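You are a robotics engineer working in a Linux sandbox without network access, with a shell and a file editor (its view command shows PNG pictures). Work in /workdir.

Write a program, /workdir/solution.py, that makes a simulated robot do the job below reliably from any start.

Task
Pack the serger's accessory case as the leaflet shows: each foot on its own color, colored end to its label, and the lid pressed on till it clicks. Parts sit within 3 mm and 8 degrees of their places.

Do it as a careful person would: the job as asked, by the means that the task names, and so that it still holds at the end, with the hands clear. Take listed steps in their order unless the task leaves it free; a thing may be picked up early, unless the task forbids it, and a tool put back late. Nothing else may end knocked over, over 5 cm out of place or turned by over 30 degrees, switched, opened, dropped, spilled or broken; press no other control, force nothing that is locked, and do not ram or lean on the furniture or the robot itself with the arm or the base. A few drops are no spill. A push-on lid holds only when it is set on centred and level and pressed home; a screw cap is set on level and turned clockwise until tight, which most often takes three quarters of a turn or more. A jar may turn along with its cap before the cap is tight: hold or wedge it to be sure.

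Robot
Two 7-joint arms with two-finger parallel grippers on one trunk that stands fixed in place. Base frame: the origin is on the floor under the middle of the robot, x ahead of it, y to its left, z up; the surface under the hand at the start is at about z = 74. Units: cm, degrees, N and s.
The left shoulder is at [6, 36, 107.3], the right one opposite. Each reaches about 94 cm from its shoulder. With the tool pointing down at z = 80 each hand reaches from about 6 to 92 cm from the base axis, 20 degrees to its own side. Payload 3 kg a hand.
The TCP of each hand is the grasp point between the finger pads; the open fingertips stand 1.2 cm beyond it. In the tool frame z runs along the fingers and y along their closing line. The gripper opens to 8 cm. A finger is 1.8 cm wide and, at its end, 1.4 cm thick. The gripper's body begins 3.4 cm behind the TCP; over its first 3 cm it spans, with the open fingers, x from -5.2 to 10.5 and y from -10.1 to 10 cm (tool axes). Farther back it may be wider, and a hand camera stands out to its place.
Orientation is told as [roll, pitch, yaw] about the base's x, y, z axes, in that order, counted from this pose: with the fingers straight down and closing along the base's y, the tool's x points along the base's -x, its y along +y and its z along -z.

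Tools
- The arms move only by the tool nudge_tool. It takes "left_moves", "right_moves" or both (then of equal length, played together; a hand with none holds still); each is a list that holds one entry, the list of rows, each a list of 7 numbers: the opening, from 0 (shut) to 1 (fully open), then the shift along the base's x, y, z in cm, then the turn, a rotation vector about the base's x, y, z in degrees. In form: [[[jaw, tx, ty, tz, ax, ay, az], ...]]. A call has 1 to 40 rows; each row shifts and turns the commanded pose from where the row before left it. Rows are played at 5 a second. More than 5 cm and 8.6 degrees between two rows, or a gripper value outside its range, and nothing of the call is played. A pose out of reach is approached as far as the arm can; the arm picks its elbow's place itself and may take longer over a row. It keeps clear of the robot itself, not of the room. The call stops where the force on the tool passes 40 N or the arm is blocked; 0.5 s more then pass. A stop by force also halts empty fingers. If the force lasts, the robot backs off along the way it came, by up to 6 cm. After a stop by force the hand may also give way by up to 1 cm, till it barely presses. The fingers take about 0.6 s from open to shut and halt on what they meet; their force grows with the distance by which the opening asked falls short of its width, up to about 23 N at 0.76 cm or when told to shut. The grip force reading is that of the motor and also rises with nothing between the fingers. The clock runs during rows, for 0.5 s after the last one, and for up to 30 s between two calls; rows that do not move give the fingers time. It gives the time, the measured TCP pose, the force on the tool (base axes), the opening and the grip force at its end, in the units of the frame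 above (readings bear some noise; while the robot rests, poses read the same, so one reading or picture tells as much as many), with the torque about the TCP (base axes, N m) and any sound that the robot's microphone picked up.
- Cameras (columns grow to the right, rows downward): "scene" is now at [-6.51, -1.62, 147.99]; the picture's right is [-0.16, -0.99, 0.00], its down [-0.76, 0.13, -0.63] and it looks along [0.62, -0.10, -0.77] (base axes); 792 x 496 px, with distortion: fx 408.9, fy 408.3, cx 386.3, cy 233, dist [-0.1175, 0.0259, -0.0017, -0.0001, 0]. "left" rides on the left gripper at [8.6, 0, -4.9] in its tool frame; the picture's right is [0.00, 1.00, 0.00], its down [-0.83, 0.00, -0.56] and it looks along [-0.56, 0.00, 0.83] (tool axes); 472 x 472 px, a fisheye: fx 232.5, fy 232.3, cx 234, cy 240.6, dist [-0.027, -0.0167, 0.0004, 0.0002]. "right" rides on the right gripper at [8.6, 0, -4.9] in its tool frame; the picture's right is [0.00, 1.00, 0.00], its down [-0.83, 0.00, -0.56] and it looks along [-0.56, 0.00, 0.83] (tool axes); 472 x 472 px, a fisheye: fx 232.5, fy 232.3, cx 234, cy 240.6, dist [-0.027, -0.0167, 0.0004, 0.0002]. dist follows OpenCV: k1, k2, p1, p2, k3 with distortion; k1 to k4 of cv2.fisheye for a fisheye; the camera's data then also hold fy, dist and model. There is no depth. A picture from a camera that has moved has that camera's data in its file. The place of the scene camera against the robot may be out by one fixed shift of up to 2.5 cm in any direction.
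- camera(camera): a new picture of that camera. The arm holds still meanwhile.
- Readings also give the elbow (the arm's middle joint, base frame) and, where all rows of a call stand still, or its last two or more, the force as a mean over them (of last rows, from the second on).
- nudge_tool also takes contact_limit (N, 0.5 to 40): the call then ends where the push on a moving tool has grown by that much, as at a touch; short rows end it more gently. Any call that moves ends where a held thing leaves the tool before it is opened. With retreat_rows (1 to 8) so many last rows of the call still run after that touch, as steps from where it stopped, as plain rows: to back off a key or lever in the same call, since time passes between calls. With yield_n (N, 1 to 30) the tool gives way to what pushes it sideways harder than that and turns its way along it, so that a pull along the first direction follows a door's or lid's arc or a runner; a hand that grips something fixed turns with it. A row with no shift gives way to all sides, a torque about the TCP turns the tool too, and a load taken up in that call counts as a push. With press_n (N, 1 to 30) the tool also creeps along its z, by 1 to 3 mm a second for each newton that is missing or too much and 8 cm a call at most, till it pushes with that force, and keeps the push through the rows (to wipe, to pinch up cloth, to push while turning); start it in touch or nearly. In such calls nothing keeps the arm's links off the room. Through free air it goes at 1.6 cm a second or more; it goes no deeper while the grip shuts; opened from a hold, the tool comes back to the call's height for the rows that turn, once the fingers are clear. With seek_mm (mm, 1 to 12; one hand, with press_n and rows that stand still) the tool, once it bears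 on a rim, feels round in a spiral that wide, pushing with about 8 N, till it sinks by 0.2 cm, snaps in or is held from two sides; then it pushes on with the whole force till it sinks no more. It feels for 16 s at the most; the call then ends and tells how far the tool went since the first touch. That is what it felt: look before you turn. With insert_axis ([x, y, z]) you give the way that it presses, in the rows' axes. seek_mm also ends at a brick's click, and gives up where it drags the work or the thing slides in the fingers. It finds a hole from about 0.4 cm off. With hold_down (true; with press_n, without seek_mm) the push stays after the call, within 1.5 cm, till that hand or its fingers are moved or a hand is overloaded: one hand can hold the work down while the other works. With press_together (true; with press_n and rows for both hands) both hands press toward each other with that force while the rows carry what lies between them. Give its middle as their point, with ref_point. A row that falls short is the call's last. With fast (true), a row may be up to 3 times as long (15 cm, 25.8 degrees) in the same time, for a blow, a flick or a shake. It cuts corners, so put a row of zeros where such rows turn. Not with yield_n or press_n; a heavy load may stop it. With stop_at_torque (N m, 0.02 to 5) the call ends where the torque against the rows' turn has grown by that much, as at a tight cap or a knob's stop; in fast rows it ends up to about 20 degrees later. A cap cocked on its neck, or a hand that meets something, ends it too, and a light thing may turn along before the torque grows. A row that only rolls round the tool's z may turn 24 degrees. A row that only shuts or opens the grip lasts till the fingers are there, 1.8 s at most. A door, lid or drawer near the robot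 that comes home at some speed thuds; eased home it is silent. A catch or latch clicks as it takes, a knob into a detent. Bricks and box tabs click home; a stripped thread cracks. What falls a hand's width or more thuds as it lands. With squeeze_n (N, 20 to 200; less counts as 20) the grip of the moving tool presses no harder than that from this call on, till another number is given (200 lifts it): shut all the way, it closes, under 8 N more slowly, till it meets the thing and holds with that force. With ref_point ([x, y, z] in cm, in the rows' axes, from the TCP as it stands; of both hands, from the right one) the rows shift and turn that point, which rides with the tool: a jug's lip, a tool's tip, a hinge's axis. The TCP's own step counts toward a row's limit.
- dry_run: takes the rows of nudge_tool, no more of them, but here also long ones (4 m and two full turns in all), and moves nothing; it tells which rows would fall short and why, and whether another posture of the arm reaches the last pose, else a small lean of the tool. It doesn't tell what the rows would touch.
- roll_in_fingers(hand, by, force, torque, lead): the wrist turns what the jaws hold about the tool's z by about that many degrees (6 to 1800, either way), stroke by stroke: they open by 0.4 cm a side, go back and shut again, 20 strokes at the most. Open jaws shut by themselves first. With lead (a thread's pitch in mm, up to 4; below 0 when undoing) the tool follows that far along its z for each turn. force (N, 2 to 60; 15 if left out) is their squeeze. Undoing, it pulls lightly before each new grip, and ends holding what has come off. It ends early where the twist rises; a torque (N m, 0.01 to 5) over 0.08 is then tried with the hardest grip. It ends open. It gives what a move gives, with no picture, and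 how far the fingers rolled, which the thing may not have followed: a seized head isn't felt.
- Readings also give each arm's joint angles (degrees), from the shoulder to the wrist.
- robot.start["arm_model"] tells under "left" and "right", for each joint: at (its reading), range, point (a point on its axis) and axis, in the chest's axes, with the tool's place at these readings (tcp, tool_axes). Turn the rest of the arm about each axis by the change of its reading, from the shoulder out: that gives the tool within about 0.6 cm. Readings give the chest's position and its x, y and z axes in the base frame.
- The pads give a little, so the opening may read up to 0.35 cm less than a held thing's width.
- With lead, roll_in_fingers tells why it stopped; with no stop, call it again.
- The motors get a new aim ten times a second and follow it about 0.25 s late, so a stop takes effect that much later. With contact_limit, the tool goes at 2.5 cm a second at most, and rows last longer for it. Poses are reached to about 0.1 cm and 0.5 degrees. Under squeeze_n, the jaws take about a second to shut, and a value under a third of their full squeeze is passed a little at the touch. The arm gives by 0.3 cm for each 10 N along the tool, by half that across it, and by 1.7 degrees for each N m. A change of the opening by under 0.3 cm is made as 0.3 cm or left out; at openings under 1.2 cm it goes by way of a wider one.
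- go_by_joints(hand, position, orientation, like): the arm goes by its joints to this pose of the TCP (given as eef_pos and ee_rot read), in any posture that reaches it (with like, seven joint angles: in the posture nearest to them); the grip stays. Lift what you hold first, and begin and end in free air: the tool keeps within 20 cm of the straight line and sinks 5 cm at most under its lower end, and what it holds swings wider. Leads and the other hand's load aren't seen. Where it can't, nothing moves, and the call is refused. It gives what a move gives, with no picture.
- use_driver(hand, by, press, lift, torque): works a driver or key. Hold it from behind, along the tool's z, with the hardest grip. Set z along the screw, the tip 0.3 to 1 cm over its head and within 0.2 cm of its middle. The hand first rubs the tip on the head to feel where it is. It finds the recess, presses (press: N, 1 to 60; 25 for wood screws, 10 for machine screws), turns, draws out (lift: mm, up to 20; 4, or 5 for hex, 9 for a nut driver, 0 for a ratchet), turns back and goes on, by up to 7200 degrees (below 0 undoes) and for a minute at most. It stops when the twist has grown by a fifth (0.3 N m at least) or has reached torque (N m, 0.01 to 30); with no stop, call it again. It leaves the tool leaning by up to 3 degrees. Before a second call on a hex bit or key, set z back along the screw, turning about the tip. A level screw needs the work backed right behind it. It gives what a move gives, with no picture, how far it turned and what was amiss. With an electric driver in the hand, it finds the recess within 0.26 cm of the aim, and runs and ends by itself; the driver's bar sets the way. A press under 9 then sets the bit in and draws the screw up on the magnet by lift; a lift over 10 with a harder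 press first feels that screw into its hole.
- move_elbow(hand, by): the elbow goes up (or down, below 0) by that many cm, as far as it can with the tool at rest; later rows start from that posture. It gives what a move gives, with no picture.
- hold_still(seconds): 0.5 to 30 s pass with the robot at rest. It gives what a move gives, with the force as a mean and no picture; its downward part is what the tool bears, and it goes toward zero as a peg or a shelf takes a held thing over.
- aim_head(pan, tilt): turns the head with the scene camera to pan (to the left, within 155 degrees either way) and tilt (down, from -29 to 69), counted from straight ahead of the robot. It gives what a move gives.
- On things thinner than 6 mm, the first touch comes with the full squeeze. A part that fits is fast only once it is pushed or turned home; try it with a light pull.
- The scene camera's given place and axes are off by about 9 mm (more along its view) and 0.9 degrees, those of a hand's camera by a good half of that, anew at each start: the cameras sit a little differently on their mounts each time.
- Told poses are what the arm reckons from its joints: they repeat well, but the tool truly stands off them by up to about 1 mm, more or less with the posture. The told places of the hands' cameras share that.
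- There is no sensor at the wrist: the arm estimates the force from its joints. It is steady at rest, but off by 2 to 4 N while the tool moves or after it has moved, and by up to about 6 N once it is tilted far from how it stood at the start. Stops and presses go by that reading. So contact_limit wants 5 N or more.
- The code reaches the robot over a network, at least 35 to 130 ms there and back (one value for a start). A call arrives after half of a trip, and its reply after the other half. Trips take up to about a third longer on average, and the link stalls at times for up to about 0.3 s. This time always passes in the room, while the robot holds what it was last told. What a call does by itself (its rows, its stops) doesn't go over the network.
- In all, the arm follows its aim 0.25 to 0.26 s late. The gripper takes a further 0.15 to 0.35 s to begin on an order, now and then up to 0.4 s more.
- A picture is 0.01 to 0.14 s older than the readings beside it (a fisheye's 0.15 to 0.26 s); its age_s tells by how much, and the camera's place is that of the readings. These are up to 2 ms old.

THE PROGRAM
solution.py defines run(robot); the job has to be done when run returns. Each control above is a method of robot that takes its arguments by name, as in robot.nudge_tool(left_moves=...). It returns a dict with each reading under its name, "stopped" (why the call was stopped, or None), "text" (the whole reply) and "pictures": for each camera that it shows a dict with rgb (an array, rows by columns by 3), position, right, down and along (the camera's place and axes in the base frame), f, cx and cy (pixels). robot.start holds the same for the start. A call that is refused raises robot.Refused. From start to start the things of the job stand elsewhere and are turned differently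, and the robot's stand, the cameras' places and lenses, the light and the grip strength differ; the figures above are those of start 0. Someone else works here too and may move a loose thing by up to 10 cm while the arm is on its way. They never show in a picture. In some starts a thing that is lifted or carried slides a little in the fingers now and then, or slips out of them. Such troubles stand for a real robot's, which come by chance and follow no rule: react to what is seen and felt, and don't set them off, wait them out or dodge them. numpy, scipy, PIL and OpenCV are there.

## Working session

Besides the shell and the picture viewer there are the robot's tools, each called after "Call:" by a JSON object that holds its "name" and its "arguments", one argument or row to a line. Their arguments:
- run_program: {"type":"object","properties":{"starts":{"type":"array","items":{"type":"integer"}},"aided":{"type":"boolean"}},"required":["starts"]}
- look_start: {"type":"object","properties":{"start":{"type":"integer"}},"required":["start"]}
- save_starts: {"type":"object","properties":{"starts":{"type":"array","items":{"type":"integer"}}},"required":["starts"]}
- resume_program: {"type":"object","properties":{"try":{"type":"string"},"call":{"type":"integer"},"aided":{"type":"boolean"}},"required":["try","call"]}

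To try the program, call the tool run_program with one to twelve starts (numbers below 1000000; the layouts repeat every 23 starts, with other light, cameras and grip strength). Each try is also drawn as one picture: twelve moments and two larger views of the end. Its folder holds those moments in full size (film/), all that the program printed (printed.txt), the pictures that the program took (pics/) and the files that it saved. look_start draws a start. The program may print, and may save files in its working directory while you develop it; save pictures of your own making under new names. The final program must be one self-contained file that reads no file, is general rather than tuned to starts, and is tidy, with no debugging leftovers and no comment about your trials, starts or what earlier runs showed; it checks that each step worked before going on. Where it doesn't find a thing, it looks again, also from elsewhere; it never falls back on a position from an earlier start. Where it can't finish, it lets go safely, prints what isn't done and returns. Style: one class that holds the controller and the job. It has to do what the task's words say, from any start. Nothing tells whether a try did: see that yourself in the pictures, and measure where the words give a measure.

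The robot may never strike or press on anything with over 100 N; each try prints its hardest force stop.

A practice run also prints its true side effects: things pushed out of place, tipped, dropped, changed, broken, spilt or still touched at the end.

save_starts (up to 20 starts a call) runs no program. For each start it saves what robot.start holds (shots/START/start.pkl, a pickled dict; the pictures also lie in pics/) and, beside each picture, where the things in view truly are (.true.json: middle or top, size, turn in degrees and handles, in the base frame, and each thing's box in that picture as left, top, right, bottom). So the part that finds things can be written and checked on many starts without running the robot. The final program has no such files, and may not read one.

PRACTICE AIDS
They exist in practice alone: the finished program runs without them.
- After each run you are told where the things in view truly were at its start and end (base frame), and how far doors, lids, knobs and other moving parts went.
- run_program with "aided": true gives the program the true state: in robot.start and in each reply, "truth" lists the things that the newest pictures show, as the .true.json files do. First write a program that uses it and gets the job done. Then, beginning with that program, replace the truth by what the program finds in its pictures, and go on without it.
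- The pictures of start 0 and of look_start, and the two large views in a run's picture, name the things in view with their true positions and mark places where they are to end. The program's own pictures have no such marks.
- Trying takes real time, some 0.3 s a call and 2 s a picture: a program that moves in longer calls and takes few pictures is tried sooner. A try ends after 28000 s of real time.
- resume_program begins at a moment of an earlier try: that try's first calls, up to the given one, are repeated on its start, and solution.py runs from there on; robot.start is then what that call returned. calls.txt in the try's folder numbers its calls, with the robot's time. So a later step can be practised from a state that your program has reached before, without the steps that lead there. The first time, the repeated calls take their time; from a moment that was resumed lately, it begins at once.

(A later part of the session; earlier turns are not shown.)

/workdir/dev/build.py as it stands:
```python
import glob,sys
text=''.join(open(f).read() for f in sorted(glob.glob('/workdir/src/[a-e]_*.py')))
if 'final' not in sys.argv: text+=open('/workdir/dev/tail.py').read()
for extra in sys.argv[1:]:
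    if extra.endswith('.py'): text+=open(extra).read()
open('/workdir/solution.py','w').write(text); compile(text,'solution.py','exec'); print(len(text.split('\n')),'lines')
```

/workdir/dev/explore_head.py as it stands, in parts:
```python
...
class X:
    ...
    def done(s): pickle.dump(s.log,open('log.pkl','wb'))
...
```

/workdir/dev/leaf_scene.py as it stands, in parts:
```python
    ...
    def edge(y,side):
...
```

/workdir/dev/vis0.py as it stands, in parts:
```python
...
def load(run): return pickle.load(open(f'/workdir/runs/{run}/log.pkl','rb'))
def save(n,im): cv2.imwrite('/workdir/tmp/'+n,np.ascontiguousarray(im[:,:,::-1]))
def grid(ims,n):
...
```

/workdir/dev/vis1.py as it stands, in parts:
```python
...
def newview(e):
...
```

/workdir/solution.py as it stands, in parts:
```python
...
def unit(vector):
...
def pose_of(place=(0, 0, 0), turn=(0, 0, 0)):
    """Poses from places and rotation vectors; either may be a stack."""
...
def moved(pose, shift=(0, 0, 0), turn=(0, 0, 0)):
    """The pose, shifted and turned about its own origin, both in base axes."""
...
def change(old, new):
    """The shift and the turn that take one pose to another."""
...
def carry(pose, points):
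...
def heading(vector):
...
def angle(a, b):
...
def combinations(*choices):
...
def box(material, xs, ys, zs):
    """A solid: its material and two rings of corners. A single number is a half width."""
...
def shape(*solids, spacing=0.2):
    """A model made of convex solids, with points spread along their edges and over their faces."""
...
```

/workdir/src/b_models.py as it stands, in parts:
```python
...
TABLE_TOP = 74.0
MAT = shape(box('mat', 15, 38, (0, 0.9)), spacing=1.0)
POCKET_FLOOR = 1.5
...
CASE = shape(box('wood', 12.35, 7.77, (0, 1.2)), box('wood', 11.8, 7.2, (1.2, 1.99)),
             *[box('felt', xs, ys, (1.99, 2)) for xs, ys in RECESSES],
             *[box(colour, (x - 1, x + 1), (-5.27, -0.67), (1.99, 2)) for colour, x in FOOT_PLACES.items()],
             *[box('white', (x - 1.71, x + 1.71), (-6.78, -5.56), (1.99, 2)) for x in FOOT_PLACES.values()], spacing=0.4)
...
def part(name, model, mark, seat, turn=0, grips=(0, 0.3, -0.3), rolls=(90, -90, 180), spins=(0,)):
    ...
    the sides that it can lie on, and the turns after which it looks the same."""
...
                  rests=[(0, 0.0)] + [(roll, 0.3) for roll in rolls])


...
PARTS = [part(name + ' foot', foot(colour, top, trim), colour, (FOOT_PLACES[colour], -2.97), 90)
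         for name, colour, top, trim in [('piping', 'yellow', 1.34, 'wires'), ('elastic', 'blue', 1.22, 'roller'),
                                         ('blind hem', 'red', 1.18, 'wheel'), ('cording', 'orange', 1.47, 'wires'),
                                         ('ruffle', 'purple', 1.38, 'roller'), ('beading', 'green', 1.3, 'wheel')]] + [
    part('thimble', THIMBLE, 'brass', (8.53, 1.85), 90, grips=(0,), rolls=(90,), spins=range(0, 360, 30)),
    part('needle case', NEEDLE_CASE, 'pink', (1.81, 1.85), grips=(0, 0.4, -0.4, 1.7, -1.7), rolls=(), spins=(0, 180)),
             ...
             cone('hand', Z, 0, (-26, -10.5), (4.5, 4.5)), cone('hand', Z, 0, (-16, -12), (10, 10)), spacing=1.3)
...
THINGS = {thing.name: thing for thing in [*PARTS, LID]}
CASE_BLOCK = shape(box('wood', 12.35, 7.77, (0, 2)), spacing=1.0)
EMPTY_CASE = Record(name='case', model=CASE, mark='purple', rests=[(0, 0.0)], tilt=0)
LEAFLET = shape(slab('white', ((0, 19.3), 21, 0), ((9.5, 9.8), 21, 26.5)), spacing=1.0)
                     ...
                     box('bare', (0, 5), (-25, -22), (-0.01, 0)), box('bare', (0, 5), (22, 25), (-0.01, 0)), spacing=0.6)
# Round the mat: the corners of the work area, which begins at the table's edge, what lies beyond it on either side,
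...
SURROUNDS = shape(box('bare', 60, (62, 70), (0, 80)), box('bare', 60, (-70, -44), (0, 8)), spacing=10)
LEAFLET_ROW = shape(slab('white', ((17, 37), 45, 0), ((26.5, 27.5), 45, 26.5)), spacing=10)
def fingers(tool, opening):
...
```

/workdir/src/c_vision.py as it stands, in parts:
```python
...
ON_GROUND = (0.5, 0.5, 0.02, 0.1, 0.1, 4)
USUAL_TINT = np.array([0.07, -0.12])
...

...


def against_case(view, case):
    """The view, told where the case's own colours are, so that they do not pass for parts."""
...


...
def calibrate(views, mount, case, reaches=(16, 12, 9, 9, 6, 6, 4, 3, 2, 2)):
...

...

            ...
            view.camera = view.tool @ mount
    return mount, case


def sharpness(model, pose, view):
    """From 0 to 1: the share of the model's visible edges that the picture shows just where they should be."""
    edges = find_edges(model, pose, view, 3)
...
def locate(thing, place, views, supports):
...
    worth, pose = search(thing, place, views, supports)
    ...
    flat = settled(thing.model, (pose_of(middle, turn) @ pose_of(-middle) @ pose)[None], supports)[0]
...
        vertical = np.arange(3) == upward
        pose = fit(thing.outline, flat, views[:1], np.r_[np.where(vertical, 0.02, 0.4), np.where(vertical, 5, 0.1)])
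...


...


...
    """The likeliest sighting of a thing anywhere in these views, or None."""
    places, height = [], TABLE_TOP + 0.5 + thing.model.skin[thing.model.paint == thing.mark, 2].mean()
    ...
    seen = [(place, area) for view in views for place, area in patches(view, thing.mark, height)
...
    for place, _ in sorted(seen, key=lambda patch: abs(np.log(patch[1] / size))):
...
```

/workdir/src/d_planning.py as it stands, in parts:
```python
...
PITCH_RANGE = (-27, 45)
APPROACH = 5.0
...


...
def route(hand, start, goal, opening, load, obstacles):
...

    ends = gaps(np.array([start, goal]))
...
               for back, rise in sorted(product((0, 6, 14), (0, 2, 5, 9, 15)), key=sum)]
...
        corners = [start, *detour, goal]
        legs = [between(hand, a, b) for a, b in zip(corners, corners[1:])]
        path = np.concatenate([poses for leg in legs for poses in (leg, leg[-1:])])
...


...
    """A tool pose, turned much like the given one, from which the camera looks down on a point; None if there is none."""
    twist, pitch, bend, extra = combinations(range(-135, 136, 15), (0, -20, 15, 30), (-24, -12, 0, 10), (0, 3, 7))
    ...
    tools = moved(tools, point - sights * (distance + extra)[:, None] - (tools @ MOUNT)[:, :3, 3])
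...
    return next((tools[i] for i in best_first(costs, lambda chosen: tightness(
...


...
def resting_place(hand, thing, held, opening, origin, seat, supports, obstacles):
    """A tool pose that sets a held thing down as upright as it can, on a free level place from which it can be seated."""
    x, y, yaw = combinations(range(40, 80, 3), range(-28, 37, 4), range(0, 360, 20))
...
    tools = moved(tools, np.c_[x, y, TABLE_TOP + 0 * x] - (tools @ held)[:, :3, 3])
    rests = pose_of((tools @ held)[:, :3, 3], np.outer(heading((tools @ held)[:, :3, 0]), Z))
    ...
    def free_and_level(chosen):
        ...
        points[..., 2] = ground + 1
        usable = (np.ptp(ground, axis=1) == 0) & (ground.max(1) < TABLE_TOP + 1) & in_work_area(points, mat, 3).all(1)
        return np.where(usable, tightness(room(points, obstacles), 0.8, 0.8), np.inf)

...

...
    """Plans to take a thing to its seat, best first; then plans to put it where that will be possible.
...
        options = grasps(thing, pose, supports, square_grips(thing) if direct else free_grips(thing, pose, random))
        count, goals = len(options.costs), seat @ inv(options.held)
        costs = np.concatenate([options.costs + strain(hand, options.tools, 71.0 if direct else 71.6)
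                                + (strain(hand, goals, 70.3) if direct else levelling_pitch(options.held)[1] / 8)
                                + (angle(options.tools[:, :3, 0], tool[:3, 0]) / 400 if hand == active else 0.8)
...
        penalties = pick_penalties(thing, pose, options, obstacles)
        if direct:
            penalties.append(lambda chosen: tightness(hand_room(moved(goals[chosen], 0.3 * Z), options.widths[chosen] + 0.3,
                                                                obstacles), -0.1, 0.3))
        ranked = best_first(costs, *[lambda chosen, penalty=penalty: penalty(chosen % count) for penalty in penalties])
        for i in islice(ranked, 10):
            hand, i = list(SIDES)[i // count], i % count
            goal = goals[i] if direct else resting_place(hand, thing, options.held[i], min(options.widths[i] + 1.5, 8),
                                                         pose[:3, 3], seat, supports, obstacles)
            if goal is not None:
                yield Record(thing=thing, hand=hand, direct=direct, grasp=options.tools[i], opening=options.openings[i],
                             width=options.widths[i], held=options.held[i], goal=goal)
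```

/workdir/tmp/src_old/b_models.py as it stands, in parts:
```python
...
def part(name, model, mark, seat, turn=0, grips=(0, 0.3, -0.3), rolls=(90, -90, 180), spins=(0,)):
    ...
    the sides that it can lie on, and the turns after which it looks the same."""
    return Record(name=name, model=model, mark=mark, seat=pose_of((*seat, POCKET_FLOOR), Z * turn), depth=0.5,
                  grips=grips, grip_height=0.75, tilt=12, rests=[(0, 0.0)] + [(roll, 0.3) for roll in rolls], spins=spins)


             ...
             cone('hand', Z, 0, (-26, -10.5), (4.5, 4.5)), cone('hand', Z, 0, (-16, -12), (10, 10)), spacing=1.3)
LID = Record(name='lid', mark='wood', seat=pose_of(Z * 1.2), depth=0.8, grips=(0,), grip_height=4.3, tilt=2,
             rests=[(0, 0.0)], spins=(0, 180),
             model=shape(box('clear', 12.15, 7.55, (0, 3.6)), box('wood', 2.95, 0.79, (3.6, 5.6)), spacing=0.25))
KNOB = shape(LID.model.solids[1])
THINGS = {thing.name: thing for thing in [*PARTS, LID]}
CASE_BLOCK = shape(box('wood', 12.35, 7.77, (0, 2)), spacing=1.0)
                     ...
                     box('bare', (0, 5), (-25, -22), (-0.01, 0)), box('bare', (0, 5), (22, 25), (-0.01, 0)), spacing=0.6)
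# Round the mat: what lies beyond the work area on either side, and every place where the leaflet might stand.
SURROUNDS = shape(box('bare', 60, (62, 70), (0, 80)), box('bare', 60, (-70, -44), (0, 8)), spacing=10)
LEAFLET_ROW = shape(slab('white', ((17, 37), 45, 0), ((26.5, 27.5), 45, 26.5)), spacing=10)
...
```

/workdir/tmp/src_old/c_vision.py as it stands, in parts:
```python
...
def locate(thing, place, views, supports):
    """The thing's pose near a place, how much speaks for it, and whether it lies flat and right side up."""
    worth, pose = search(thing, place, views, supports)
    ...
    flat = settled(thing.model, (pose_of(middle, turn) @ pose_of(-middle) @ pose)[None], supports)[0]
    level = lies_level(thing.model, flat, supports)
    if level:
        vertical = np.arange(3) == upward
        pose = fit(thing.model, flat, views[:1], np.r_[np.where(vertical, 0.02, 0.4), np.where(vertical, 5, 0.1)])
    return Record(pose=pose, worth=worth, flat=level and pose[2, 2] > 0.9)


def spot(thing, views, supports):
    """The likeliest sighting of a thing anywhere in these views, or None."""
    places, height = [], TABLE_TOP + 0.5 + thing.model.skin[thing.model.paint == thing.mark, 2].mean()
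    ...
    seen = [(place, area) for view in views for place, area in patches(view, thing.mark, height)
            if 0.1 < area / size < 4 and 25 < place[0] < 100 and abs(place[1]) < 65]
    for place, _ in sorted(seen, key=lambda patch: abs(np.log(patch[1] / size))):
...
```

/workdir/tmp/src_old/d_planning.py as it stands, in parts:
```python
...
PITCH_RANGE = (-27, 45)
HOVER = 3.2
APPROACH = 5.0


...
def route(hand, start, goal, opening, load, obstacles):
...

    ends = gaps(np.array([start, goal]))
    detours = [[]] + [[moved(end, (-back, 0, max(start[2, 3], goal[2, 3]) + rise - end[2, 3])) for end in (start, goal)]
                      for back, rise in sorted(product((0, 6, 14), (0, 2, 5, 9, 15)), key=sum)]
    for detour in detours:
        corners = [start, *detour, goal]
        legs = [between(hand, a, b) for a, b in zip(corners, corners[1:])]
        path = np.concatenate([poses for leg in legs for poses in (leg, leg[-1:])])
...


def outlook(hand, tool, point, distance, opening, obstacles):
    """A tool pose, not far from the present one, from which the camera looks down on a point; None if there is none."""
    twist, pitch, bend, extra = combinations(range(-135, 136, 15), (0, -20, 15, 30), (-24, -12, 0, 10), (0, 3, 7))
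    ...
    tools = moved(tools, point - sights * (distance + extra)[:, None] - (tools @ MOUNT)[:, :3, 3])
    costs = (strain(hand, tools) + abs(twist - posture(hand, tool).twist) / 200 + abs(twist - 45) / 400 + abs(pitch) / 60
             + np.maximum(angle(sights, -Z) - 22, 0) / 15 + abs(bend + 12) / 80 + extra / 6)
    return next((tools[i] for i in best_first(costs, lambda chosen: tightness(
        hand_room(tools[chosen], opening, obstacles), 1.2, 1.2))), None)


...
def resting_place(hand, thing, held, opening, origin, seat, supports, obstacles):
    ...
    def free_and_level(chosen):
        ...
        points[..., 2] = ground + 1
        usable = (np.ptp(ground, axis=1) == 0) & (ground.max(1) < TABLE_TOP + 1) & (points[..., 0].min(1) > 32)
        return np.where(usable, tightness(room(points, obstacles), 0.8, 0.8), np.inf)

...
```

View /workdir/tmp/a.png

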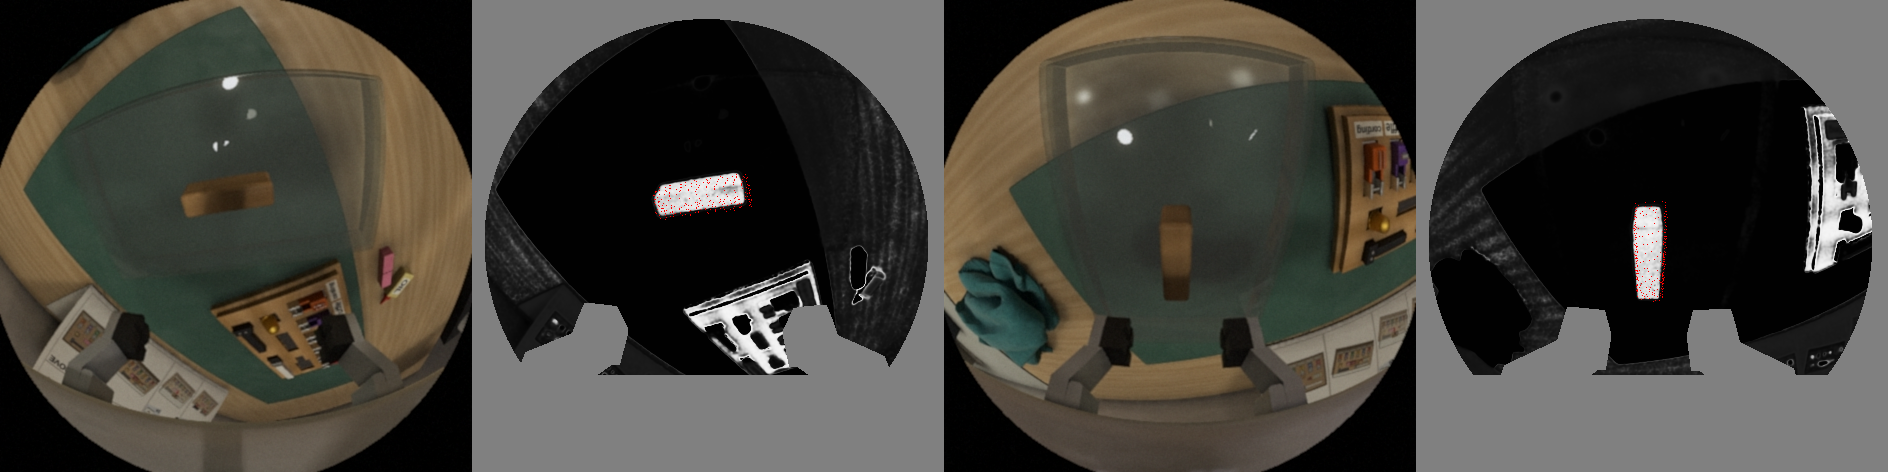

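```bash
cd /workdir; cp -r src tmp/src_old
python3 - <<'EOF'
import re
def sub(path, old, new):
    s=open(path).read(); assert s.count(old)==1,(path,old,s.count(old)); open(path,'w').write(s.replace(old,new))
b='src/b_models.py'
sub(b,'''    return Record(name=name, model=model, mark=mark, seat=pose_of((*seat, POCKET_FLOOR), Z * turn), depth=0.5,
                  grips=grips, grip_height=0.75, tilt=12, rests=[(0, 0.0)] + [(roll, 0.3) for roll in rolls], spins=spins)
''','''    return Record(name=name, model=model, outline=model, mark=mark, seat=pose_of((*seat, POCKET_FLOOR), Z * turn),
                  depth=0.5, hover=3.2, grips=grips, grip_height=0.75, tilt=12, spins=spins,
                  rests=[(0, 0.0)] + [(roll, 0.3) for roll in rolls])
''')
sub(b,'''LID = Record(name='lid', mark='wood', seat=pose_of(Z * 1.2), depth=0.8, grips=(0,), grip_height=4.3, tilt=2,
             rests=[(0, 0.0)], spins=(0, 180),
             model=shape(box('clear', 12.15, 7.55, (0, 3.6)), box('wood', 2.95, 0.79, (3.6, 5.6)), spacing=0.25))
KNOB = shape(LID.model.solids[1])
''','''KNOB = box('wood', 2.95, 0.79, (3.6, 5.6))
LID = Record(name='lid', model=shape(box('clear', 12.15, 7.55, (0, 3.6)), KNOB, spacing=0.25), outline=shape(KNOB),
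             mark='wood', seat=pose_of(Z * 1.2), depth=0.8, hover=4.2, grips=(0,), grip_height=4.3, tilt=2, spins=(0, 180),
             rests=[(0, 0.0)])
''')
sub(b,'''# Round the mat: what lies beyond''','''# Round the mat: the corners of the work area, which begins at the table's edge, what lies beyond''')
sub(b,''' the work area on either side, and every place where the leaflet might stand.
''',''' it on either side,
# and every place where the leaflet might stand.
WORK_AREA = np.array([(-41.5, -46), (30, 60)])
''')
c='src/c_vision.py'
sub(c,'''def against_case(view, case):''','''def without_floor(view, mat):
    """The view without what lies beyond the table's near edge."""
    rays = rays_of(view, np.dstack(np.indices(view.usable.shape)[::-1]))
    inward = np.cross(carry(mat, X * WORK_AREA[0, 0]) - view.camera[:3, 3], mat[:3, 1])
    return Record(**{**vars(view), 'usable': view.usable & (rays @ inward > 0)})


def against_case(view, case):''')
sub(c,'''    """The thing's pose near a place, how much speaks for it, and whether it lies flat and right side up."""''','''    """The thing's pose near a place and how much speaks for it. If it lies level, the first view's edges refine it."""''')
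sub(c,'''    level = lies_level(thing.model, flat, supports)
    if level:
        vertical = np.arange(3) == upward
        pose = fit(thing.model, flat,''','''    if lies_level(thing.model, flat, supports):
        vertical = np.arange(3) == upward
        pose = fit(thing.outline, flat,''')
sub(c,'''    return Record(pose=pose, worth=worth, flat=level and pose[2, 2] > 0.9)''','''    return Record(pose=pose, worth=worth)''')
sub(c,'''def spot(thing, views, supports):
    """The likeliest sighting of a thing anywhere in these views, or None."""''','''def in_work_area(points, mat, margin=0.0):
    local = carry(inv(mat), points)[..., :2]
    return ((local > WORK_AREA[0] + margin) & (local < WORK_AREA[1] - margin)).all(-1)


def spot(thing, views, mat, supports):
    """The likeliest sighting of a thing anywhere in these views, or None."""''')
sub(c,'''if 0.1 < area / size < 4 and 25 < place[0] < 100 and abs(place[1]) < 65]''','''if 0.1 < area / size < 4 and in_work_area(place, mat)]''')
sub(c,'''    return mount, case



''','''    return mount, case


''')
d='src/d_planning.py'
sub(d,'''HOVER = 3.2
APPROACH = 5.0
''','''APPROACH = 5.0
# The least height of the tool on long ways: it clears loose things wherever they may have been moved.
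CRUISE = 83.0
''')
sub(d,'''    detours = [[]] + [[moved(end, (-back, 0, max(start[2, 3], goal[2, 3]) + rise - end[2, 3])) for end in (start, goal)]
                      for back, rise in sorted(product((0, 6, 14), (0, 2, 5, 9, 15)), key=sum)]
    for detour in detours:
        corners = [start, *detour, goal]
''','''    low, high = sorted((start[2, 3], goal[2, 3]))
    detours = [[moved(end, (-back, 0, max(high, CRUISE) + rise - end[2, 3])) for end in (start, goal)]
               for back, rise in sorted(product((0, 6, 14), (0, 2, 5, 9, 15)), key=sum)]
    for detour in [[]] * int(low > CRUISE - 0.1 or norm((goal - start)[:2, 3]) < 12) + detours:
        corners = [start, *detour, goal]
''')
sub(d,'''    """A tool pose, not far from the present one, from which''','''    """A tool pose, turned much like the given one, from which''')
sub(d,'''def outlook(hand, tool, point, distance, opening, obstacles):''','''def outlook(hand, tool, likeness, point, distance, obstacles):''')
sub(d,'''    costs = (strain(hand, tools) + abs(twist - posture(hand, tool).twist) / 200 + abs(twist - 45) / 400 + abs(pitch) / 60
             + np.maximum(angle(sights, -Z) - 22, 0) / 15 + abs(bend + 12) / 80 + extra / 6)''','''    costs = (strain(hand, tools) + likeness * abs(twist - posture(hand, tool).twist) / 200 + abs(twist - 45) / 400
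             + abs(pitch) / 60 + np.maximum(angle(sights, -Z) - 22, 0) / 15 + abs(bend + 12) / 80 + extra / 6)''')
sub(d,'''hand_room(tools[chosen], opening, obstacles), 1.2, 1.2))), None)''','''hand_room(tools[chosen], 8, obstacles), 1.2, 1.2))), None)''')
sub(d,'''    x, y, yaw = combinations(range(40, 80, 3), range(-28, 37, 4), range(0, 360, 20))
    tools = upright(yaw, levelling_pitch(held)[0] + 0 * yaw)
''','''    x, y, yaw = combinations(range(40, 80, 3), range(-28, 37, 4), range(0, 360, 20))
    mat, tools = supports[0][1], upright(yaw, levelling_pitch(held)[0] + 0 * yaw)
''')
sub(d,'''(points[..., 0].min(1) > 32)''','''in_work_area(points, mat, 3).all(1)''')
s=open(d).read(); i=s.index('def plans(')
open(d,'w').write(s[:i]+'''def plans(thing, pose, seat, supports, obstacles, active, tool, failures):
    """Plans to take a thing to its seat, best first; then plans to put it where that will be possible.
    Earlier failures shuffle the order, so that the same grip is not tried over and over."""
    random = np.random.default_rng(failures)
    ready = (thing is LID or pose[2, 2] > 0.9995 and pose[2, 3] < TABLE_TOP + 1.5) and failures % 5 < 4
    for direct in (True, False, False, False)[not ready:]:
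        options = grasps(thing, pose, supports, square_grips(thing) if direct else free_grips(thing, pose, random))
        count, goals = len(options.costs), seat @ inv(options.held)
        costs = np.concatenate([options.costs + strain(hand, options.tools, 71.0 if direct else 71.6)
                                + (strain(hand, goals, 70.3) if direct else levelling_pitch(options.held)[1] / 8)
                                + (angle(options.tools[:, :3, 0], tool[:3, 0]) / 400 if hand == active else 0.8)
                                + random.uniform(0, 0.4 * min(failures, 3), count) for hand in SIDES])
        penalties = pick_penalties(thing, pose, options, obstacles)
        if direct:
            penalties.append(lambda chosen: tightness(hand_room(moved(goals[chosen], 0.3 * Z), options.widths[chosen] + 0.3,
                                                                obstacles), -0.1, 0.3))
        ranked = best_first(costs, *[lambda chosen, penalty=penalty: penalty(chosen % count) for penalty in penalties])
        for i in islice(ranked, 10):
            hand, i = list(SIDES)[i // count], i % count
            goal = goals[i] if direct else resting_place(hand, thing, options.held[i], min(options.widths[i] + 1.5, 8),
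                                                         pose[:3, 3], seat, supports, obstacles)
            if goal is not None:
                yield Record(thing=thing, hand=hand, direct=direct, grasp=options.tools[i], opening=options.openings[i],
                             width=options.widths[i], held=options.held[i], goal=goal)
''')
EOF
cat > src/e_packer.py <<'EOF'


# ----------------------------------------------------------------------------------------------- the job

ATTEMPTS = 12
ROUNDS = 3
# Roll, pitch and yaw of the views from which a hand's camera is calibrated.
CALIBRATION_VIEWS = [(0, 0, 70), (25, 0, 20), (-22, 0, 20), (0, 22, -40), (0, -18, -80), (0, 0, -140), (0, 0, 0)]
# Places to look at, from the mat's middle, so that all of the work area is seen.
SURVEY = [(15, -30), (-3, -30), (-24, -30), (-24, -8), (15, -8), (15, 14), (15, 38), (-3, 38), (-24, 38), (-24, 14), (-3, 14)]
# Places, along and across a seat, at which a load is tried one after the other.
PROBES = [(0, 0), (0.14, 0), (-0.14, 0), (0, 0.12), (0, -0.12), (0.3, 0), (-0.3, 0),
          (0.14, 0.12), (-0.14, 0.12), (-0.14, -0.12), (0.14, -0.12)]


class Packer:
    """Finds the parts, seats them one by one and presses the lid on. A step that fails raises RuntimeError."""

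    def __init__(self, robot):
        self.robot, self.reading, self.hand = robot, robot.start, 'right'
        self.hands = {}
        for hand in SIDES:
            told = view_of(robot.start['pictures'][hand], MOUNT, USUAL_TINT).tool
            self.hands[hand] = Record(mount=MOUNT, tint=USUAL_TINT, opening=8.0, aim=told,
                                      offset=told[:3, 3] - robot.start[hand + '_eef_pos'])
        self.mat = self.case = self.leaflet = self.load = self.trouble = None
        self.poses, self.packed, self.sounds, self.failures = {}, [], [], 0

    # What is known

    @property
    def arm(self):
        return self.hands[self.hand]

    def tool(self):
        turn = Rotation.from_euler('xyz', self.reading[self.hand + '_ee_rot'], degrees=True).as_rotvec(degrees=True)
        return pose_of(self.reading[self.hand + '_eef_pos'] + self.arm.offset, turn) @ upright(0.0)

    def width(self):
        return self.reading[self.hand + '_grip_width']

    def push(self):
        return self.reading.get(self.hand + '_mean force', self.reading[self.hand + '_wrist_force'])[2]

    def supports(self):
        return [(MAT, self.mat), (CASE_BLOCK, self.case)]

    def others(self, thing=None):
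        """The parts and the lid, except for one of them, each with its pose."""
        poses = {**self.poses, **{name: self.case @ THINGS[name].seat for name in self.packed}}
        return [(THINGS[name], pose) for name, pose in poses.items() if THINGS[name] is not thing]

    def obstacles(self, thing=None):
        if self.mat is None:
            return []
        leaflet = (LEAFLET_ROW, self.mat) if self.leaflet is None else (LEAFLET, self.leaflet)
        return [*self.supports(), (SURROUNDS, self.mat), leaflet, *[(other.model, pose) for other, pose in self.others(thing)]]

    def uncluttered(self, view, thing=None):
        """The view without the leaflet and the loose things other than this one."""
        leaflet = [] if self.leaflet is None else [(LEAFLET, self.leaflet)]
        return screened(view, [(other.outline, pose) for other, pose in self.others(thing)] + leaflet)

    def cleared(self, view, thing):
        """The view without anything that is known and might pass for this thing."""
        view = self.uncluttered(view, thing)
        return screened(view, [(CASE_BLOCK, self.case)]) if thing is LID else against_case(view, self.case)

    # Moving

    def rows(self, path):
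        shifts, turns = change(np.concatenate([self.arm.aim[None], path[:-1]]), path)
        return {self.hand + '_moves': [np.c_[np.full(len(path), self.arm.opening / 8), shifts, turns].tolist()]}

    def play(self, path, still=0, **options):
        """Moves along a path and then rests for some rows. Tells whether nothing stopped the hand."""
        path = np.concatenate([path, path[-1:].repeat(still, 0)])
        for start in range(0, len(path), 40):
            self.reading = self.robot.nudge_tool(**self.rows(path[start:start + 40]), **options)
            self.arm.aim = path[:start + 40][-1]
            shift, turn = change(self.arm.aim, self.tool())
            stopped = self.reading['stopped'] or 'out of reach' in self.reading['text'] or norm(shift) > 2.5 or norm(turn) > 6
            if stopped:
                self.arm.aim = self.tool()
            if self.reading.get('heard'):
                self.sounds.append(self.reading['heard'])
            if self.load and self.width() < 0.4:
                self.poses[self.load.thing.name], self.load = self.tool() @ self.load.held, None
                raise RuntimeError('it slipped from the fingers')
            if stopped:
                return False
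        return True

    def glide(self, goal, still=0, **options):
        return self.play(between(self.hand, self.arm.aim, goal), still, **options)

    def rise(self, height):
        self.glide(backed_off(self.arm.aim, height))

    def travel(self, goal, still=0):
        """Goes round all obstacles to a pose. After a long rest there, the aim is drawn toward what the arm reads."""
        thing = self.load and self.load.thing
        path = route(self.hand, self.arm.aim, goal, self.arm.opening or self.width(), self.load, self.obstacles(thing))
        if path is None or not self.play(path, still):
            raise RuntimeError('the way is blocked')
        if still > 2:
            self.arm.aim = moved(goal, *[0.4 * error for error in change(goal, self.tool())])

    def set_jaws(self, opening):
        self.arm.opening = min(opening, 8)
        self.play(self.arm.aim[None])

    def park(self):
        self.travel(upright(0.0, place=(42, 40 * SIDES[self.hand], 102)))

    def use(self, hand):
        if hand != self.hand:
            self.park()
            self.hand = hand

    def can_follow(self, *goals):
        legs = [between(self.hand, a, b) for a, b in zip((self.arm.aim, *goals), goals)]
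        try:
            reply = self.robot.dry_run(**self.rows(np.concatenate([leg[(len(leg) - 1) % 5::5] for leg in legs])))
        except self.robot.Refused:
            return False
        return not any(key.endswith('would fall short') for key in reply)

    # Looking

    def picture(self):
        return view_of(self.robot.camera(camera=self.hand)['pictures'][self.hand], self.arm.mount, self.arm.tint)

    def look(self):
        view = self.picture()
        return screened(view if self.mat is None else without_floor(view, self.mat), fingers(view.tool, self.width()))

    def look_at(self, point, distance, grasp=None):
        """A view of a point. It is taken from a pose like the grasp, if one is given, so that the camera's errors
        cancel when the thing is put down; otherwise by whichever hand has it easier."""
        if not self.load:
            if grasp is None and (norm((point - shoulder(self.hand))[:2]) > 80 or point[1] * SIDES[self.hand] < -18):
                self.use(min(SIDES, key=lambda hand: norm(point - shoulder(hand))))
            self.arm.opening = 8.0
        like, likeness = (self.arm.aim, 1) if grasp is None else (grasp, 3)
        goal = outlook(self.hand, like, likeness, point, distance + 4 * bool(self.load), self.obstacles())
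        if goal is None:
            raise RuntimeError('there is no view of it')
        self.travel(goal, still=1 if grasp is None else 3)
        return self.look()

    def get_bearings(self):
        """Finds the case and the mat roughly, from high up with both hands."""
        self.mat = None
        for forward, height in ((48, 100), (56, 104), (42, 104)):
            views = []
            for hand, side in SIDES.items():
                self.hand = hand
                self.glide(upright(0.0, place=(forward, 21 * side, height)), still=1)
                views.append(self.look())
            self.case = find_case(views)
            if self.case is not None:
                self.mat = find_mat(views, self.case[:3, 3])
                self.hand = 'left'
                self.use('right')
                return
        raise RuntimeError('the case is not to be seen')

    def calibrate_camera(self):
        """Finds where the camera of the hand in use sits on it, and its colour cast, from views of the case."""
        views, middle, side = [], carry(self.case, Z * 2), SIDES[self.hand]
        back, up = combinations(range(0, 25, 2), range(0, 9, 2))
        shifts = np.outer(back, unit((shoulder(self.hand) - middle) * (1, 1, 0))) + np.outer(up, Z)
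        for roll, pitch, yaw in CALIBRATION_VIEWS:
            tool = upright(heading(middle - shoulder(self.hand)) + yaw * side, pitch, roll * side)
            tools = pose_of(shifts + middle - carry(tool @ MOUNT, Z * 21)) @ tool
            usable = np.isfinite(strain(self.hand, tools, 70)) & (hand_room(tools, 8, self.obstacles()) > 1.5)
            usable &= tools[:, 2, 3] > TABLE_TOP + 9.5
            if usable.any():
                self.travel(tools[np.where(usable, back + up, np.inf).argmin()], still=2)
                views.append(self.look())
        mount, case = calibrate(views, self.arm.mount, self.case)
        if len(views) < 5 or min(sharpness(CASE, case, view) for view in views) < 0.3:
            raise RuntimeError('the views of the case do not agree')
        self.arm.mount, self.arm.tint, self.case = mount, self.arm.tint + tint_of(views, case), case

    def survey(self):
        """Looks over the work area and notes where the mat, the leaflet and all loose things are."""
        places = carry(self.mat, [(x, y, 1) for x, y in SURVEY])
        views = [self.look_at(place, 24) for place in places[::1 if self.hand == 'right' else -1]]
        self.mat = find_mat(views, self.mat[:3, 3])
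        self.leaflet = find_leaflet(views, self.mat)
        self.poses = {}
        for thing in sorted(THINGS.values(), key=lambda thing: -thing.model.high[0]):
            if thing.name not in self.packed:
                self.note(thing, spot(thing, [self.cleared(view, thing) for view in views], self.mat, self.supports()))

    def note(self, thing, sighting):
        """Keeps a sighting if it is convincing, and tells whether it is."""
        convincing = sighting is not None and sighting.worth > 1.5
        if convincing:
            self.poses[thing.name] = sighting.pose
        return convincing

    def find_case_again(self):
        for distance in (26, 32):
            view = self.look_at(self.case[:3, 3], distance)
            case = find_case([view])
            if case is not None:
                self.case = fit(CASE, case, [self.uncluttered(view)], ON_GROUND, reaches=(9, 6, 4, 3, 2))
                return
        raise RuntimeError('the case is not to be seen')

    def refit_case(self, view):
        """The case's pose as one close view has it, which also becomes its noted place; None if it has been moved."""
        case = fit(CASE, self.case, [view], (0.5, 0.5, 0.2, 1, 1, 3), reaches=(10, 7, 5, 3, 2, 2))
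        if sharpness(CASE, case, view) < 0.3:
            return None
        self.case = pose_of(np.r_[case[:2, 3], self.case[2, 3]], Z * heading(case[:3, 0]))
        return case

    def hunt(self, thing):
        """Finds a thing again: first round where it last was, then everywhere."""
        last = self.poses.pop(thing.name, None)
        if last is not None:
            view = self.look_at(np.r_[last[:2, 3], TABLE_TOP + 1.5], 24)
            if self.note(thing, spot(thing, [self.cleared(view, thing)], self.mat, self.supports())):
                return
        self.find_case_again()
        self.survey()
        if thing.name not in self.poses:
            raise RuntimeError('it is not to be seen')

    def sight(self, thing, views):
        """Notes how a thing lies near its noted place, and tells whether the last view shows it there."""
        views = [self.cleared(view, thing) for view in views]
        mark = carry(self.poses[thing.name], thing.model.skin[thing.model.paint == thing.mark].mean(0))
        near = [place for place, area in patches(views[0], thing.mark, mark[2]) if area > 0.4 and norm(place - mark) < 3.5]
        sighting = locate(thing, near[0] if near else mark, views, self.supports())
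        return agreement(thing.model, sighting.pose, views[-1:]) > 0.05 and self.note(thing, sighting)

    def measure_load(self):
        """Measures, in one picture, the case and how the load sits in the fingers. Returns the tool's goal, or None
        if the case has been moved."""
        view, thing = self.picture(), self.load.thing
        loaded = view.tool @ self.load.held
        behind = screened(view, [(thing.outline, loaded), *fingers(view.tool, self.width())])
        case = self.refit_case(self.uncluttered(behind, thing))
        if case is None:
            return None
        self.load.held = inv(view.tool) @ fit(thing.outline, loaded, [view], (0.01, 0.15, 0.01, 0.05, 0.05, 0.05))
        seat = case @ thing.seat
        return pose_of(seat[:3, 3], Z * heading(seat[:3, 0])) @ inv(self.load.held)

    def is_seated(self, thing, view):
        return True

    def inspect(self):
        """Looks into the case and takes any part that is not in its place off the list of packed ones."""
        views = [self.look_at(carry(self.case, (x, 0, 2)), 17) for x in (-6, 6)]
        for name in list(self.packed):
            thing = THINGS[name]
            if not self.is_seated(thing, views[int(thing.seat[0, 3] > 0)]):
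                self.packed.remove(name)
                self.poses[name] = self.case @ thing.seat
        return True

    # Handling

    def choose_plan(self, thing):
        """The best plan that the arm can follow, or None. Its hand is taken into use."""
        for plan in plans(thing, self.poses[thing.name], self.case @ thing.seat, self.supports(), self.obstacles(thing),
                          self.hand, self.arm.aim, self.failures):
            self.use(plan.hand)
            above = backed_off(plan.grasp, APPROACH)
            if self.can_follow(above, plan.grasp, above, moved(plan.goal, thing.hover * Z), plan.goal):
                return plan
        return None

    def approach(self, thing):
        """Brings a hand over the thing, looking twice on the way. Returns the plan, or None if it must begin anew."""
        plan, views = self.choose_plan(thing), []
        views.append(self.look_at(carry(self.poses[thing.name], Z * thing.grip_height), 15, plan and plan.grasp))
        for last in (False, True):
            if not self.sight(thing, views):
                return self.hunt(thing)
            hand, plan = self.hand, self.choose_plan(thing)
            if plan is None:
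                raise RuntimeError('there is no way to grip it')
            if plan.hand != hand:
                return None
            self.arm.opening = plan.opening
            self.travel(backed_off(plan.grasp, APPROACH), still=0 if last else 3)
            if not last:
                views.append(self.look())
        return plan

    def pick(self, plan):
        if not self.glide(plan.grasp, still=3, contact_limit=10):
            raise RuntimeError('the fingers met something')
        held = inv(self.tool()) @ plan.grasp @ plan.held
        held[:3, :3], held[1, 3] = plan.held[:3, :3], plan.held[1, 3]
        self.set_jaws(0)
        if self.width() < 0.6 or plan.direct and abs(self.width() - plan.width) > 0.45:
            self.set_jaws(plan.opening)
            raise RuntimeError('the grip missed')
        self.load = Record(thing=plan.thing, held=held)
        self.rise(APPROACH)

    def let_go(self, play):
        self.poses[self.load.thing.name], self.load = self.tool() @ self.load.held, None
        self.set_jaws(self.width() + play)
        self.rise(APPROACH)

    def set_down(self, goal=None):
        """Puts the load down on a free place."""
        thing = self.load.thing
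        if goal is None:
            goal = resting_place(self.hand, thing, self.load.held, min(self.width() + 1.5, 8), self.arm.aim[:3, 3],
                                 self.case @ thing.seat, self.supports(), self.obstacles(thing))
        if goal is None:
            raise RuntimeError('there is no free place')
        self.travel(moved(goal, thing.hover * Z))
        self.glide(goal, contact_limit=8)
        self.let_go(1.5)

    def press(self, goal, height):
        """Slowly takes the aim to a height over the goal. Returns the height at which the tool stays."""
        heights = np.linspace(self.arm.aim[2, 3] - goal[2, 3], height, 5)[1:]
        self.play(moved(goal, np.outer(heights, Z)), still=2)
        return self.tool()[2, 3] - goal[2, 3]

    def bring_over_seat(self):
        """Carries the load over its seat and returns the tool's pose for seating it."""
        thing = self.load.thing
        for _ in range(3):
            self.travel(moved(self.case @ thing.seat @ inv(self.load.held), thing.hover * Z), still=3)
            goal = self.measure_load()
            if goal is None:
                self.find_case_again()
            elif norm((goal - self.arm.aim)[:2, 3]) < 1:
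                return goal
        raise RuntimeError('its place is not to be made out')

    def lower_into_seat(self, goal):
        """Feels lightly for the seat round the goal, then presses the load to the seat's floor. Returns the tool's
        pose there."""
        depth = self.load.thing.depth
        for offset in PROBES:
            trial = moved(goal, (goal @ self.load.held)[:3, :2] @ offset)
            above = moved(trial, (depth + 0.5) * Z)
            if not self.glide(above, still=2, contact_limit=10):
                break
            if self.press(trial, depth - 0.3) < depth - 0.15 and self.press(trial, -0.6) < 0.1 + depth / 5:
                return trial
            self.glide(above)
        raise RuntimeError('it does not go into its place')

    def press_till_click(self, goal):
        for height in np.arange(-0.8, -2.3, -0.2):
            if self.sounds or self.push() > 31:
                break
            self.press(goal, height)
        if not self.sounds:
            raise RuntimeError('it does not click')

    def attempt(self, thing):
        """One go at seating a thing, or at putting it where the next go can. Tells whether it is seated."""
        plan = self.approach(thing) if thing.name in self.poses else self.hunt(thing)
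        if plan is None:
            return False
        self.pick(plan)
        if not plan.direct:
            self.set_down(plan.goal)
            return False
        goal, self.sounds = self.bring_over_seat(), []
        goal = self.lower_into_seat(goal)
        if thing is LID:
            self.press_till_click(goal)
        self.press(goal, self.tool()[2, 3] - goal[2, 3] - 0.05)
        self.let_go(1.5 if thing is LID else 0.55)
        if self.is_seated(thing, self.look()):
            self.packed.append(thing.name)
        return thing.name in self.packed

    # The job

    def get_clear(self):
        """Gets the hand up and empty, however a failed step has left it."""
        if self.arm.aim[2, 3] < CRUISE - 2:
            self.rise(CRUISE - self.arm.aim[2, 3])
        if self.load:
            self.rise(2)
            self.set_down()

    def persist(self, step, *arguments):
        """Repeats a step till it tells that it is done or the attempts are used up. Tells whether it is done."""
        self.failures = 0
        for _ in range(ATTEMPTS):
            try:
                self.get_clear()
                if step(*arguments):
                    return True
            except (RuntimeError, self.robot.Refused) as trouble:
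                self.trouble, self.failures = trouble, self.failures + 1
        return False

    def set_up(self):
        self.get_bearings()
        self.calibrate_camera()
        self.use('left')
        self.calibrate_camera()
        self.survey()
        return True

    def pack(self):
        """Seats the parts in the leaflet's order and, once all are seen in their places, the lid."""
        for _ in range(ROUNDS):
            for thing in PARTS:
                if thing.name not in self.packed:
                    self.persist(self.attempt, thing)
            if self.persist(self.inspect) and len(self.packed) == len(PARTS) and self.persist(self.attempt, LID):
                return

    def withdraw(self):
        self.park()
        return True

    def do_job(self):
        if self.persist(self.set_up):
            self.pack()
        self.persist(self.withdraw)
        missing = [name for name in THINGS if name not in self.packed]
        print(f'Not done: {", ".join(missing)} (last trouble: {self.trouble}).' if missing else 'The case is packed and shut.')


def run(robot):
    Packer(robot).do_job()
EOF
cat > dev/tail.py <<'EOF'


# ---- development tracing
import pickle as _pickle, time as _time, sys as _sys, traceback as _tb
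np.set_printoptions(precision=2, suppress=True, linewidth=200)
_LOG, _TRUTH, _TROUBLES = [], {}, []
_NAMES = {'lid': 'accessory case lid', 'case': 'accessory case'}
_OUT = open('trace.txt', 'w')


def _say(*a): print(*a, file=_OUT, flush=True)


def _true(name):
    return _TRUTH.get(_NAMES.get(name, name))


def _err(thing, pose):
    t = _true(thing.name)
    if not t: return ''
    e = (carry(pose, (thing.model.low * (1, 1, 0) + thing.model.high) / 2) - t['centre']) @ pose_of(turn=Z * heading(pose[:3, 0]))[:3, :3]
    dy = (heading(pose[:3, 0]) - t['yaw'] - (90 if 'foot' in thing.name else 0) + 180) % 360 - 180
    if len(getattr(thing, 'spins', ())) > 1: dy = (dy + 90) % 180 - 90
    return 'err %s dyaw %.1f tilt %.1f/%d' % (e, 0 if thing.name == 'thimble' else dy, angle(pose[:3, 2], Z), t['tilt'])


class _Robot:
    def __init__(s, r): s.r, s.start, s.Refused, s.n, s.t, s.elbow = r, r.start, r.Refused, 0, 0, 0
    def __getattr__(s, name):
        def call(**kw):
            reply = getattr(s.r, name)(**kw); s.n += 1; s.t = reply.get('time', s.t)
            if name == 'camera':
                s.picture = reply['pictures']; s.truth = reply.get('truth', [])
                for t in s.truth:
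                    o = _TRUTH.get(t['name'])
                    if o and norm(np.subtract(o['centre'], t['centre'])) > 0.25 and t['name'] != _NAMES.get(getattr(s, 'thing', 0), getattr(s, 'thing', 0)):
                        _say('      MOVED', t['name'], o['centre'], '->', t['centre'], o['yaw'], t['yaw'], t['tilt'])
                    _TRUTH[t['name']] = t
            if name == 'nudge_tool':
                s.elbow = max(s.elbow, reply['left_elbow'][1])
                if reply['stopped'] or reply.get('heard') or 'short' in reply['text']:
                    _say('      !', s.n, reply['stopped'], reply.get('heard'), [l[:160] for l in reply['text'].split('\n') if 'short' in l])
            if name == 'dry_run' and 'fall short' in reply['text']: _say('      dry:', reply['text'][:170].replace('\n', ' '))
            return reply
        return call


def _trace(name, after=None):
    inner = getattr(Packer, name)
    def outer(s, *a, **kw):
        t0 = _time.process_time()
        try: result = inner(s, *a, **kw)
        except Exception as e:
            if not hasattr(e, 'told'):
                e.told = 1; _say('%4d %5.0fs %s TROUBLE in %s: %s' % (s.robot.n, s.robot.t, s.hand[0], name, e)); _TROUBLES.append('%s: %s' % (getattr(s.robot, 'thing', ''), e))
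            raise
        text = after(s, result, *a, **kw) if after else ''
        if text is not None: _say('%4d %5.0fs %s %s %s (%.1fs)' % (s.robot.n, s.robot.t, s.hand[0], name, text, _time.process_time() - t0))
        return result
    setattr(Packer, name, outer)


def _looked(s, view):
    f, names = _sys._getframe(2), []
    while f and len(names) < 3:
        if f.f_code.co_name not in ('outer', '<listcomp>', '<lambda>', 'look_at', 'look', '_named'): names.append(f.f_code.co_name)
        f = f.f_back
    _LOG.append(dict(call=s.robot.n, where=names, hand=s.hand, picture=s.robot.picture[s.hand], truth=s.robot.truth, mount=s.arm.mount, tint=s.arm.tint,
                     width=s.width(), case=s.case, mat=s.mat, leaflet=s.leaflet, poses=dict(s.poses), packed=list(s.packed), thing=getattr(s.robot, 'thing', None),
                     held=s.load and s.load.held, joints=s.reading[s.hand + '_joint angles']))


def _planned(s, p, thing):
    if p is None: return 'NO PLAN'
    pose = s.poses[thing.name]
    a, b = posture(p.hand, p.grasp), posture(p.hand, p.goal); ax = abs(p.held[1, :3]).argmax()
    return '%s ax%d skew %.0f pitch %.0f roll %.0f open %.1f/%.1f str %.1f tw %.0f -> %s pitch %.0f tw %.0f' % (
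        'direct' if p.direct else 'RELOC', ax, min(angle(pose[:3, ax], p.grasp[:3, 1]), angle(-pose[:3, ax], p.grasp[:3, 1])) * (thing.name != 'thimble'),
        np.degrees(np.arcsin(p.grasp[2, 0])), np.degrees(np.arcsin(p.grasp[2, 1])), p.opening, p.width, a.stretch, a.twist, (p.goal @ p.held)[:2, 3].round(), np.degrees(np.arcsin(p.goal[2, 0])), b.twist)


def _measured(s, goal):
    if goal is None: return 'CASE LOST'
    d = np.r_[change(np.eye(4), inv(_LOG[-1]['held']) @ s.load.held)]
    return 'held change %s %s; goal %s; case %s' % (d, _err(s.load.thing, s.tool() @ s.load.held), np.r_[change(moved(s.tool(), -s.load.thing.hover * Z), goal)][[0, 1, 2, 5]], _err(EMPTY_CASE, s.case))


_trace('picture', _looked)
_trace('get_bearings', lambda s, r: 'case %s mat %s' % (_err(EMPTY_CASE, s.case) or s.case[:3, 3], s.mat[:3, 3]))
_trace('calibrate_camera', lambda s, r: '%s tint %s %s' % (np.r_[change(MOUNT, s.arm.mount)], s.arm.tint, _err(EMPTY_CASE, s.case)))
_trace('survey', lambda s, r: 'mat %s leaflet %s true %s' % (s.mat[:3, 3], None if s.leaflet is None else carry(s.leaflet, X * 9.65), (_true('accessory case leaflet') or {}).get('centre')))
_trace('note', lambda s, r, thing, g: '%s %s' % (thing.name, g and 'w %.1f at %s %s' % (g.worth, g.pose[:3, 3].round(1), _err(thing, g.pose))))
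_trace('sight', lambda s, r, thing, views: None if r else thing.name + ' NOT THERE')
_trace('choose_plan', _planned)
_trace('pick', lambda s, r, p: 'width %.2f/%.2f' % (s.width(), p.width))
_trace('measure_load', _measured)
_trace('press', lambda s, r, goal, h: 'to %.2f: z %.2f F %.1f' % (h, r, s.push()))
_trace('is_seated', lambda s, r, thing, view: '%s %s %s %s' % (thing.name, r, _err(thing, s.case @ thing.seat), getattr(s, 'last', '')))
for _n in ('hunt', 'find_case_again', 'set_down'): _trace(_n)
for _n in ('travel', 'approach', 'lower_into_seat', 'bring_over_seat', 'press_till_click', 'attempt', 'set_up', 'inspect', 'get_clear', 'withdraw'): _trace(_n, lambda *a, **k: None)
_attempt = Packer.attempt
def _named(s, thing):
    s.robot.thing = thing.name; _say('--', thing.name, 'failures', s.failures)
    return _attempt(s, thing)
Packer.attempt = _named


def run(robot):
    r = _Robot(robot)
    try:
        Packer(r).do_job()
    except Exception:
        _tb.print_exc(file=_sys.stdout)
    print('END time %.0f calls %d pictures %d cpu %.0f troubles %d %s' % (r.t, r.n, len(_LOG), _time.process_time(), len(_TROUBLES), '; '.join(dict.fromkeys(_TROUBLES))[:300]))
    _pickle.dump(_LOG, open('log.pkl', 'wb'))
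EOF
sed -i 's/return \[(THINGS\[n\].model,p) for n,p in poses.items() if n!=name\]/return [(THINGS[n].outline,p) for n,p in poses.items() if n!=name]/' dev/vis1.py
sed -i 's/plans(p,pose,flat or p is LID,case@p.seat,sup,obs,hand,upright(0.),np.random.default_rng(0))/plans(p,pose,case@p.seat,sup,obs,hand,upright(0.),0)/' dev/t_plan.py
python3 dev/build.py; python3 -m pyflakes solution.py 2>/dev/null | head; python3 dev/t_plan.py 0 2 -v 2>&1 | tail -5
cat > tmp/l1.py <<'EOF'
exec(open('/workdir/dev/vis1.py').read())
L=load('011_start0')
ims=[]
for i in (18,19,22,25):
    e=L[i]; v=newview(e); t=time.time(); w=without_floor(v,e['mat']); print(time.time()-t, w.usable.dtype)
    ims.append((v.rgb*(0.4+0.6*w.usable[...,None])).astype(np.uint8))
save('a.png',grid(ims,4))
EOF
python3 tmp/l1.py; df -h /workdir | tail -1; du -sh runs
```

```text
1419 lines
Traceback (most recent call last):
  File "/workdir/dev/t_plan.py", line 24, in <module>
    for s in map(int,sys.argv[1:]):
             ~~~^^^^^^^^^^^^^^^^^^
ValueError: invalid literal for int() with base 10: '-v'
0.03519320487976074 uint8
0.03764796257019043 uint8
0.025416135787963867 uint8
0.024158477783203125 uint8
/dev/vda        252G  2.7G   79G   4% /
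1.2G	runs
```

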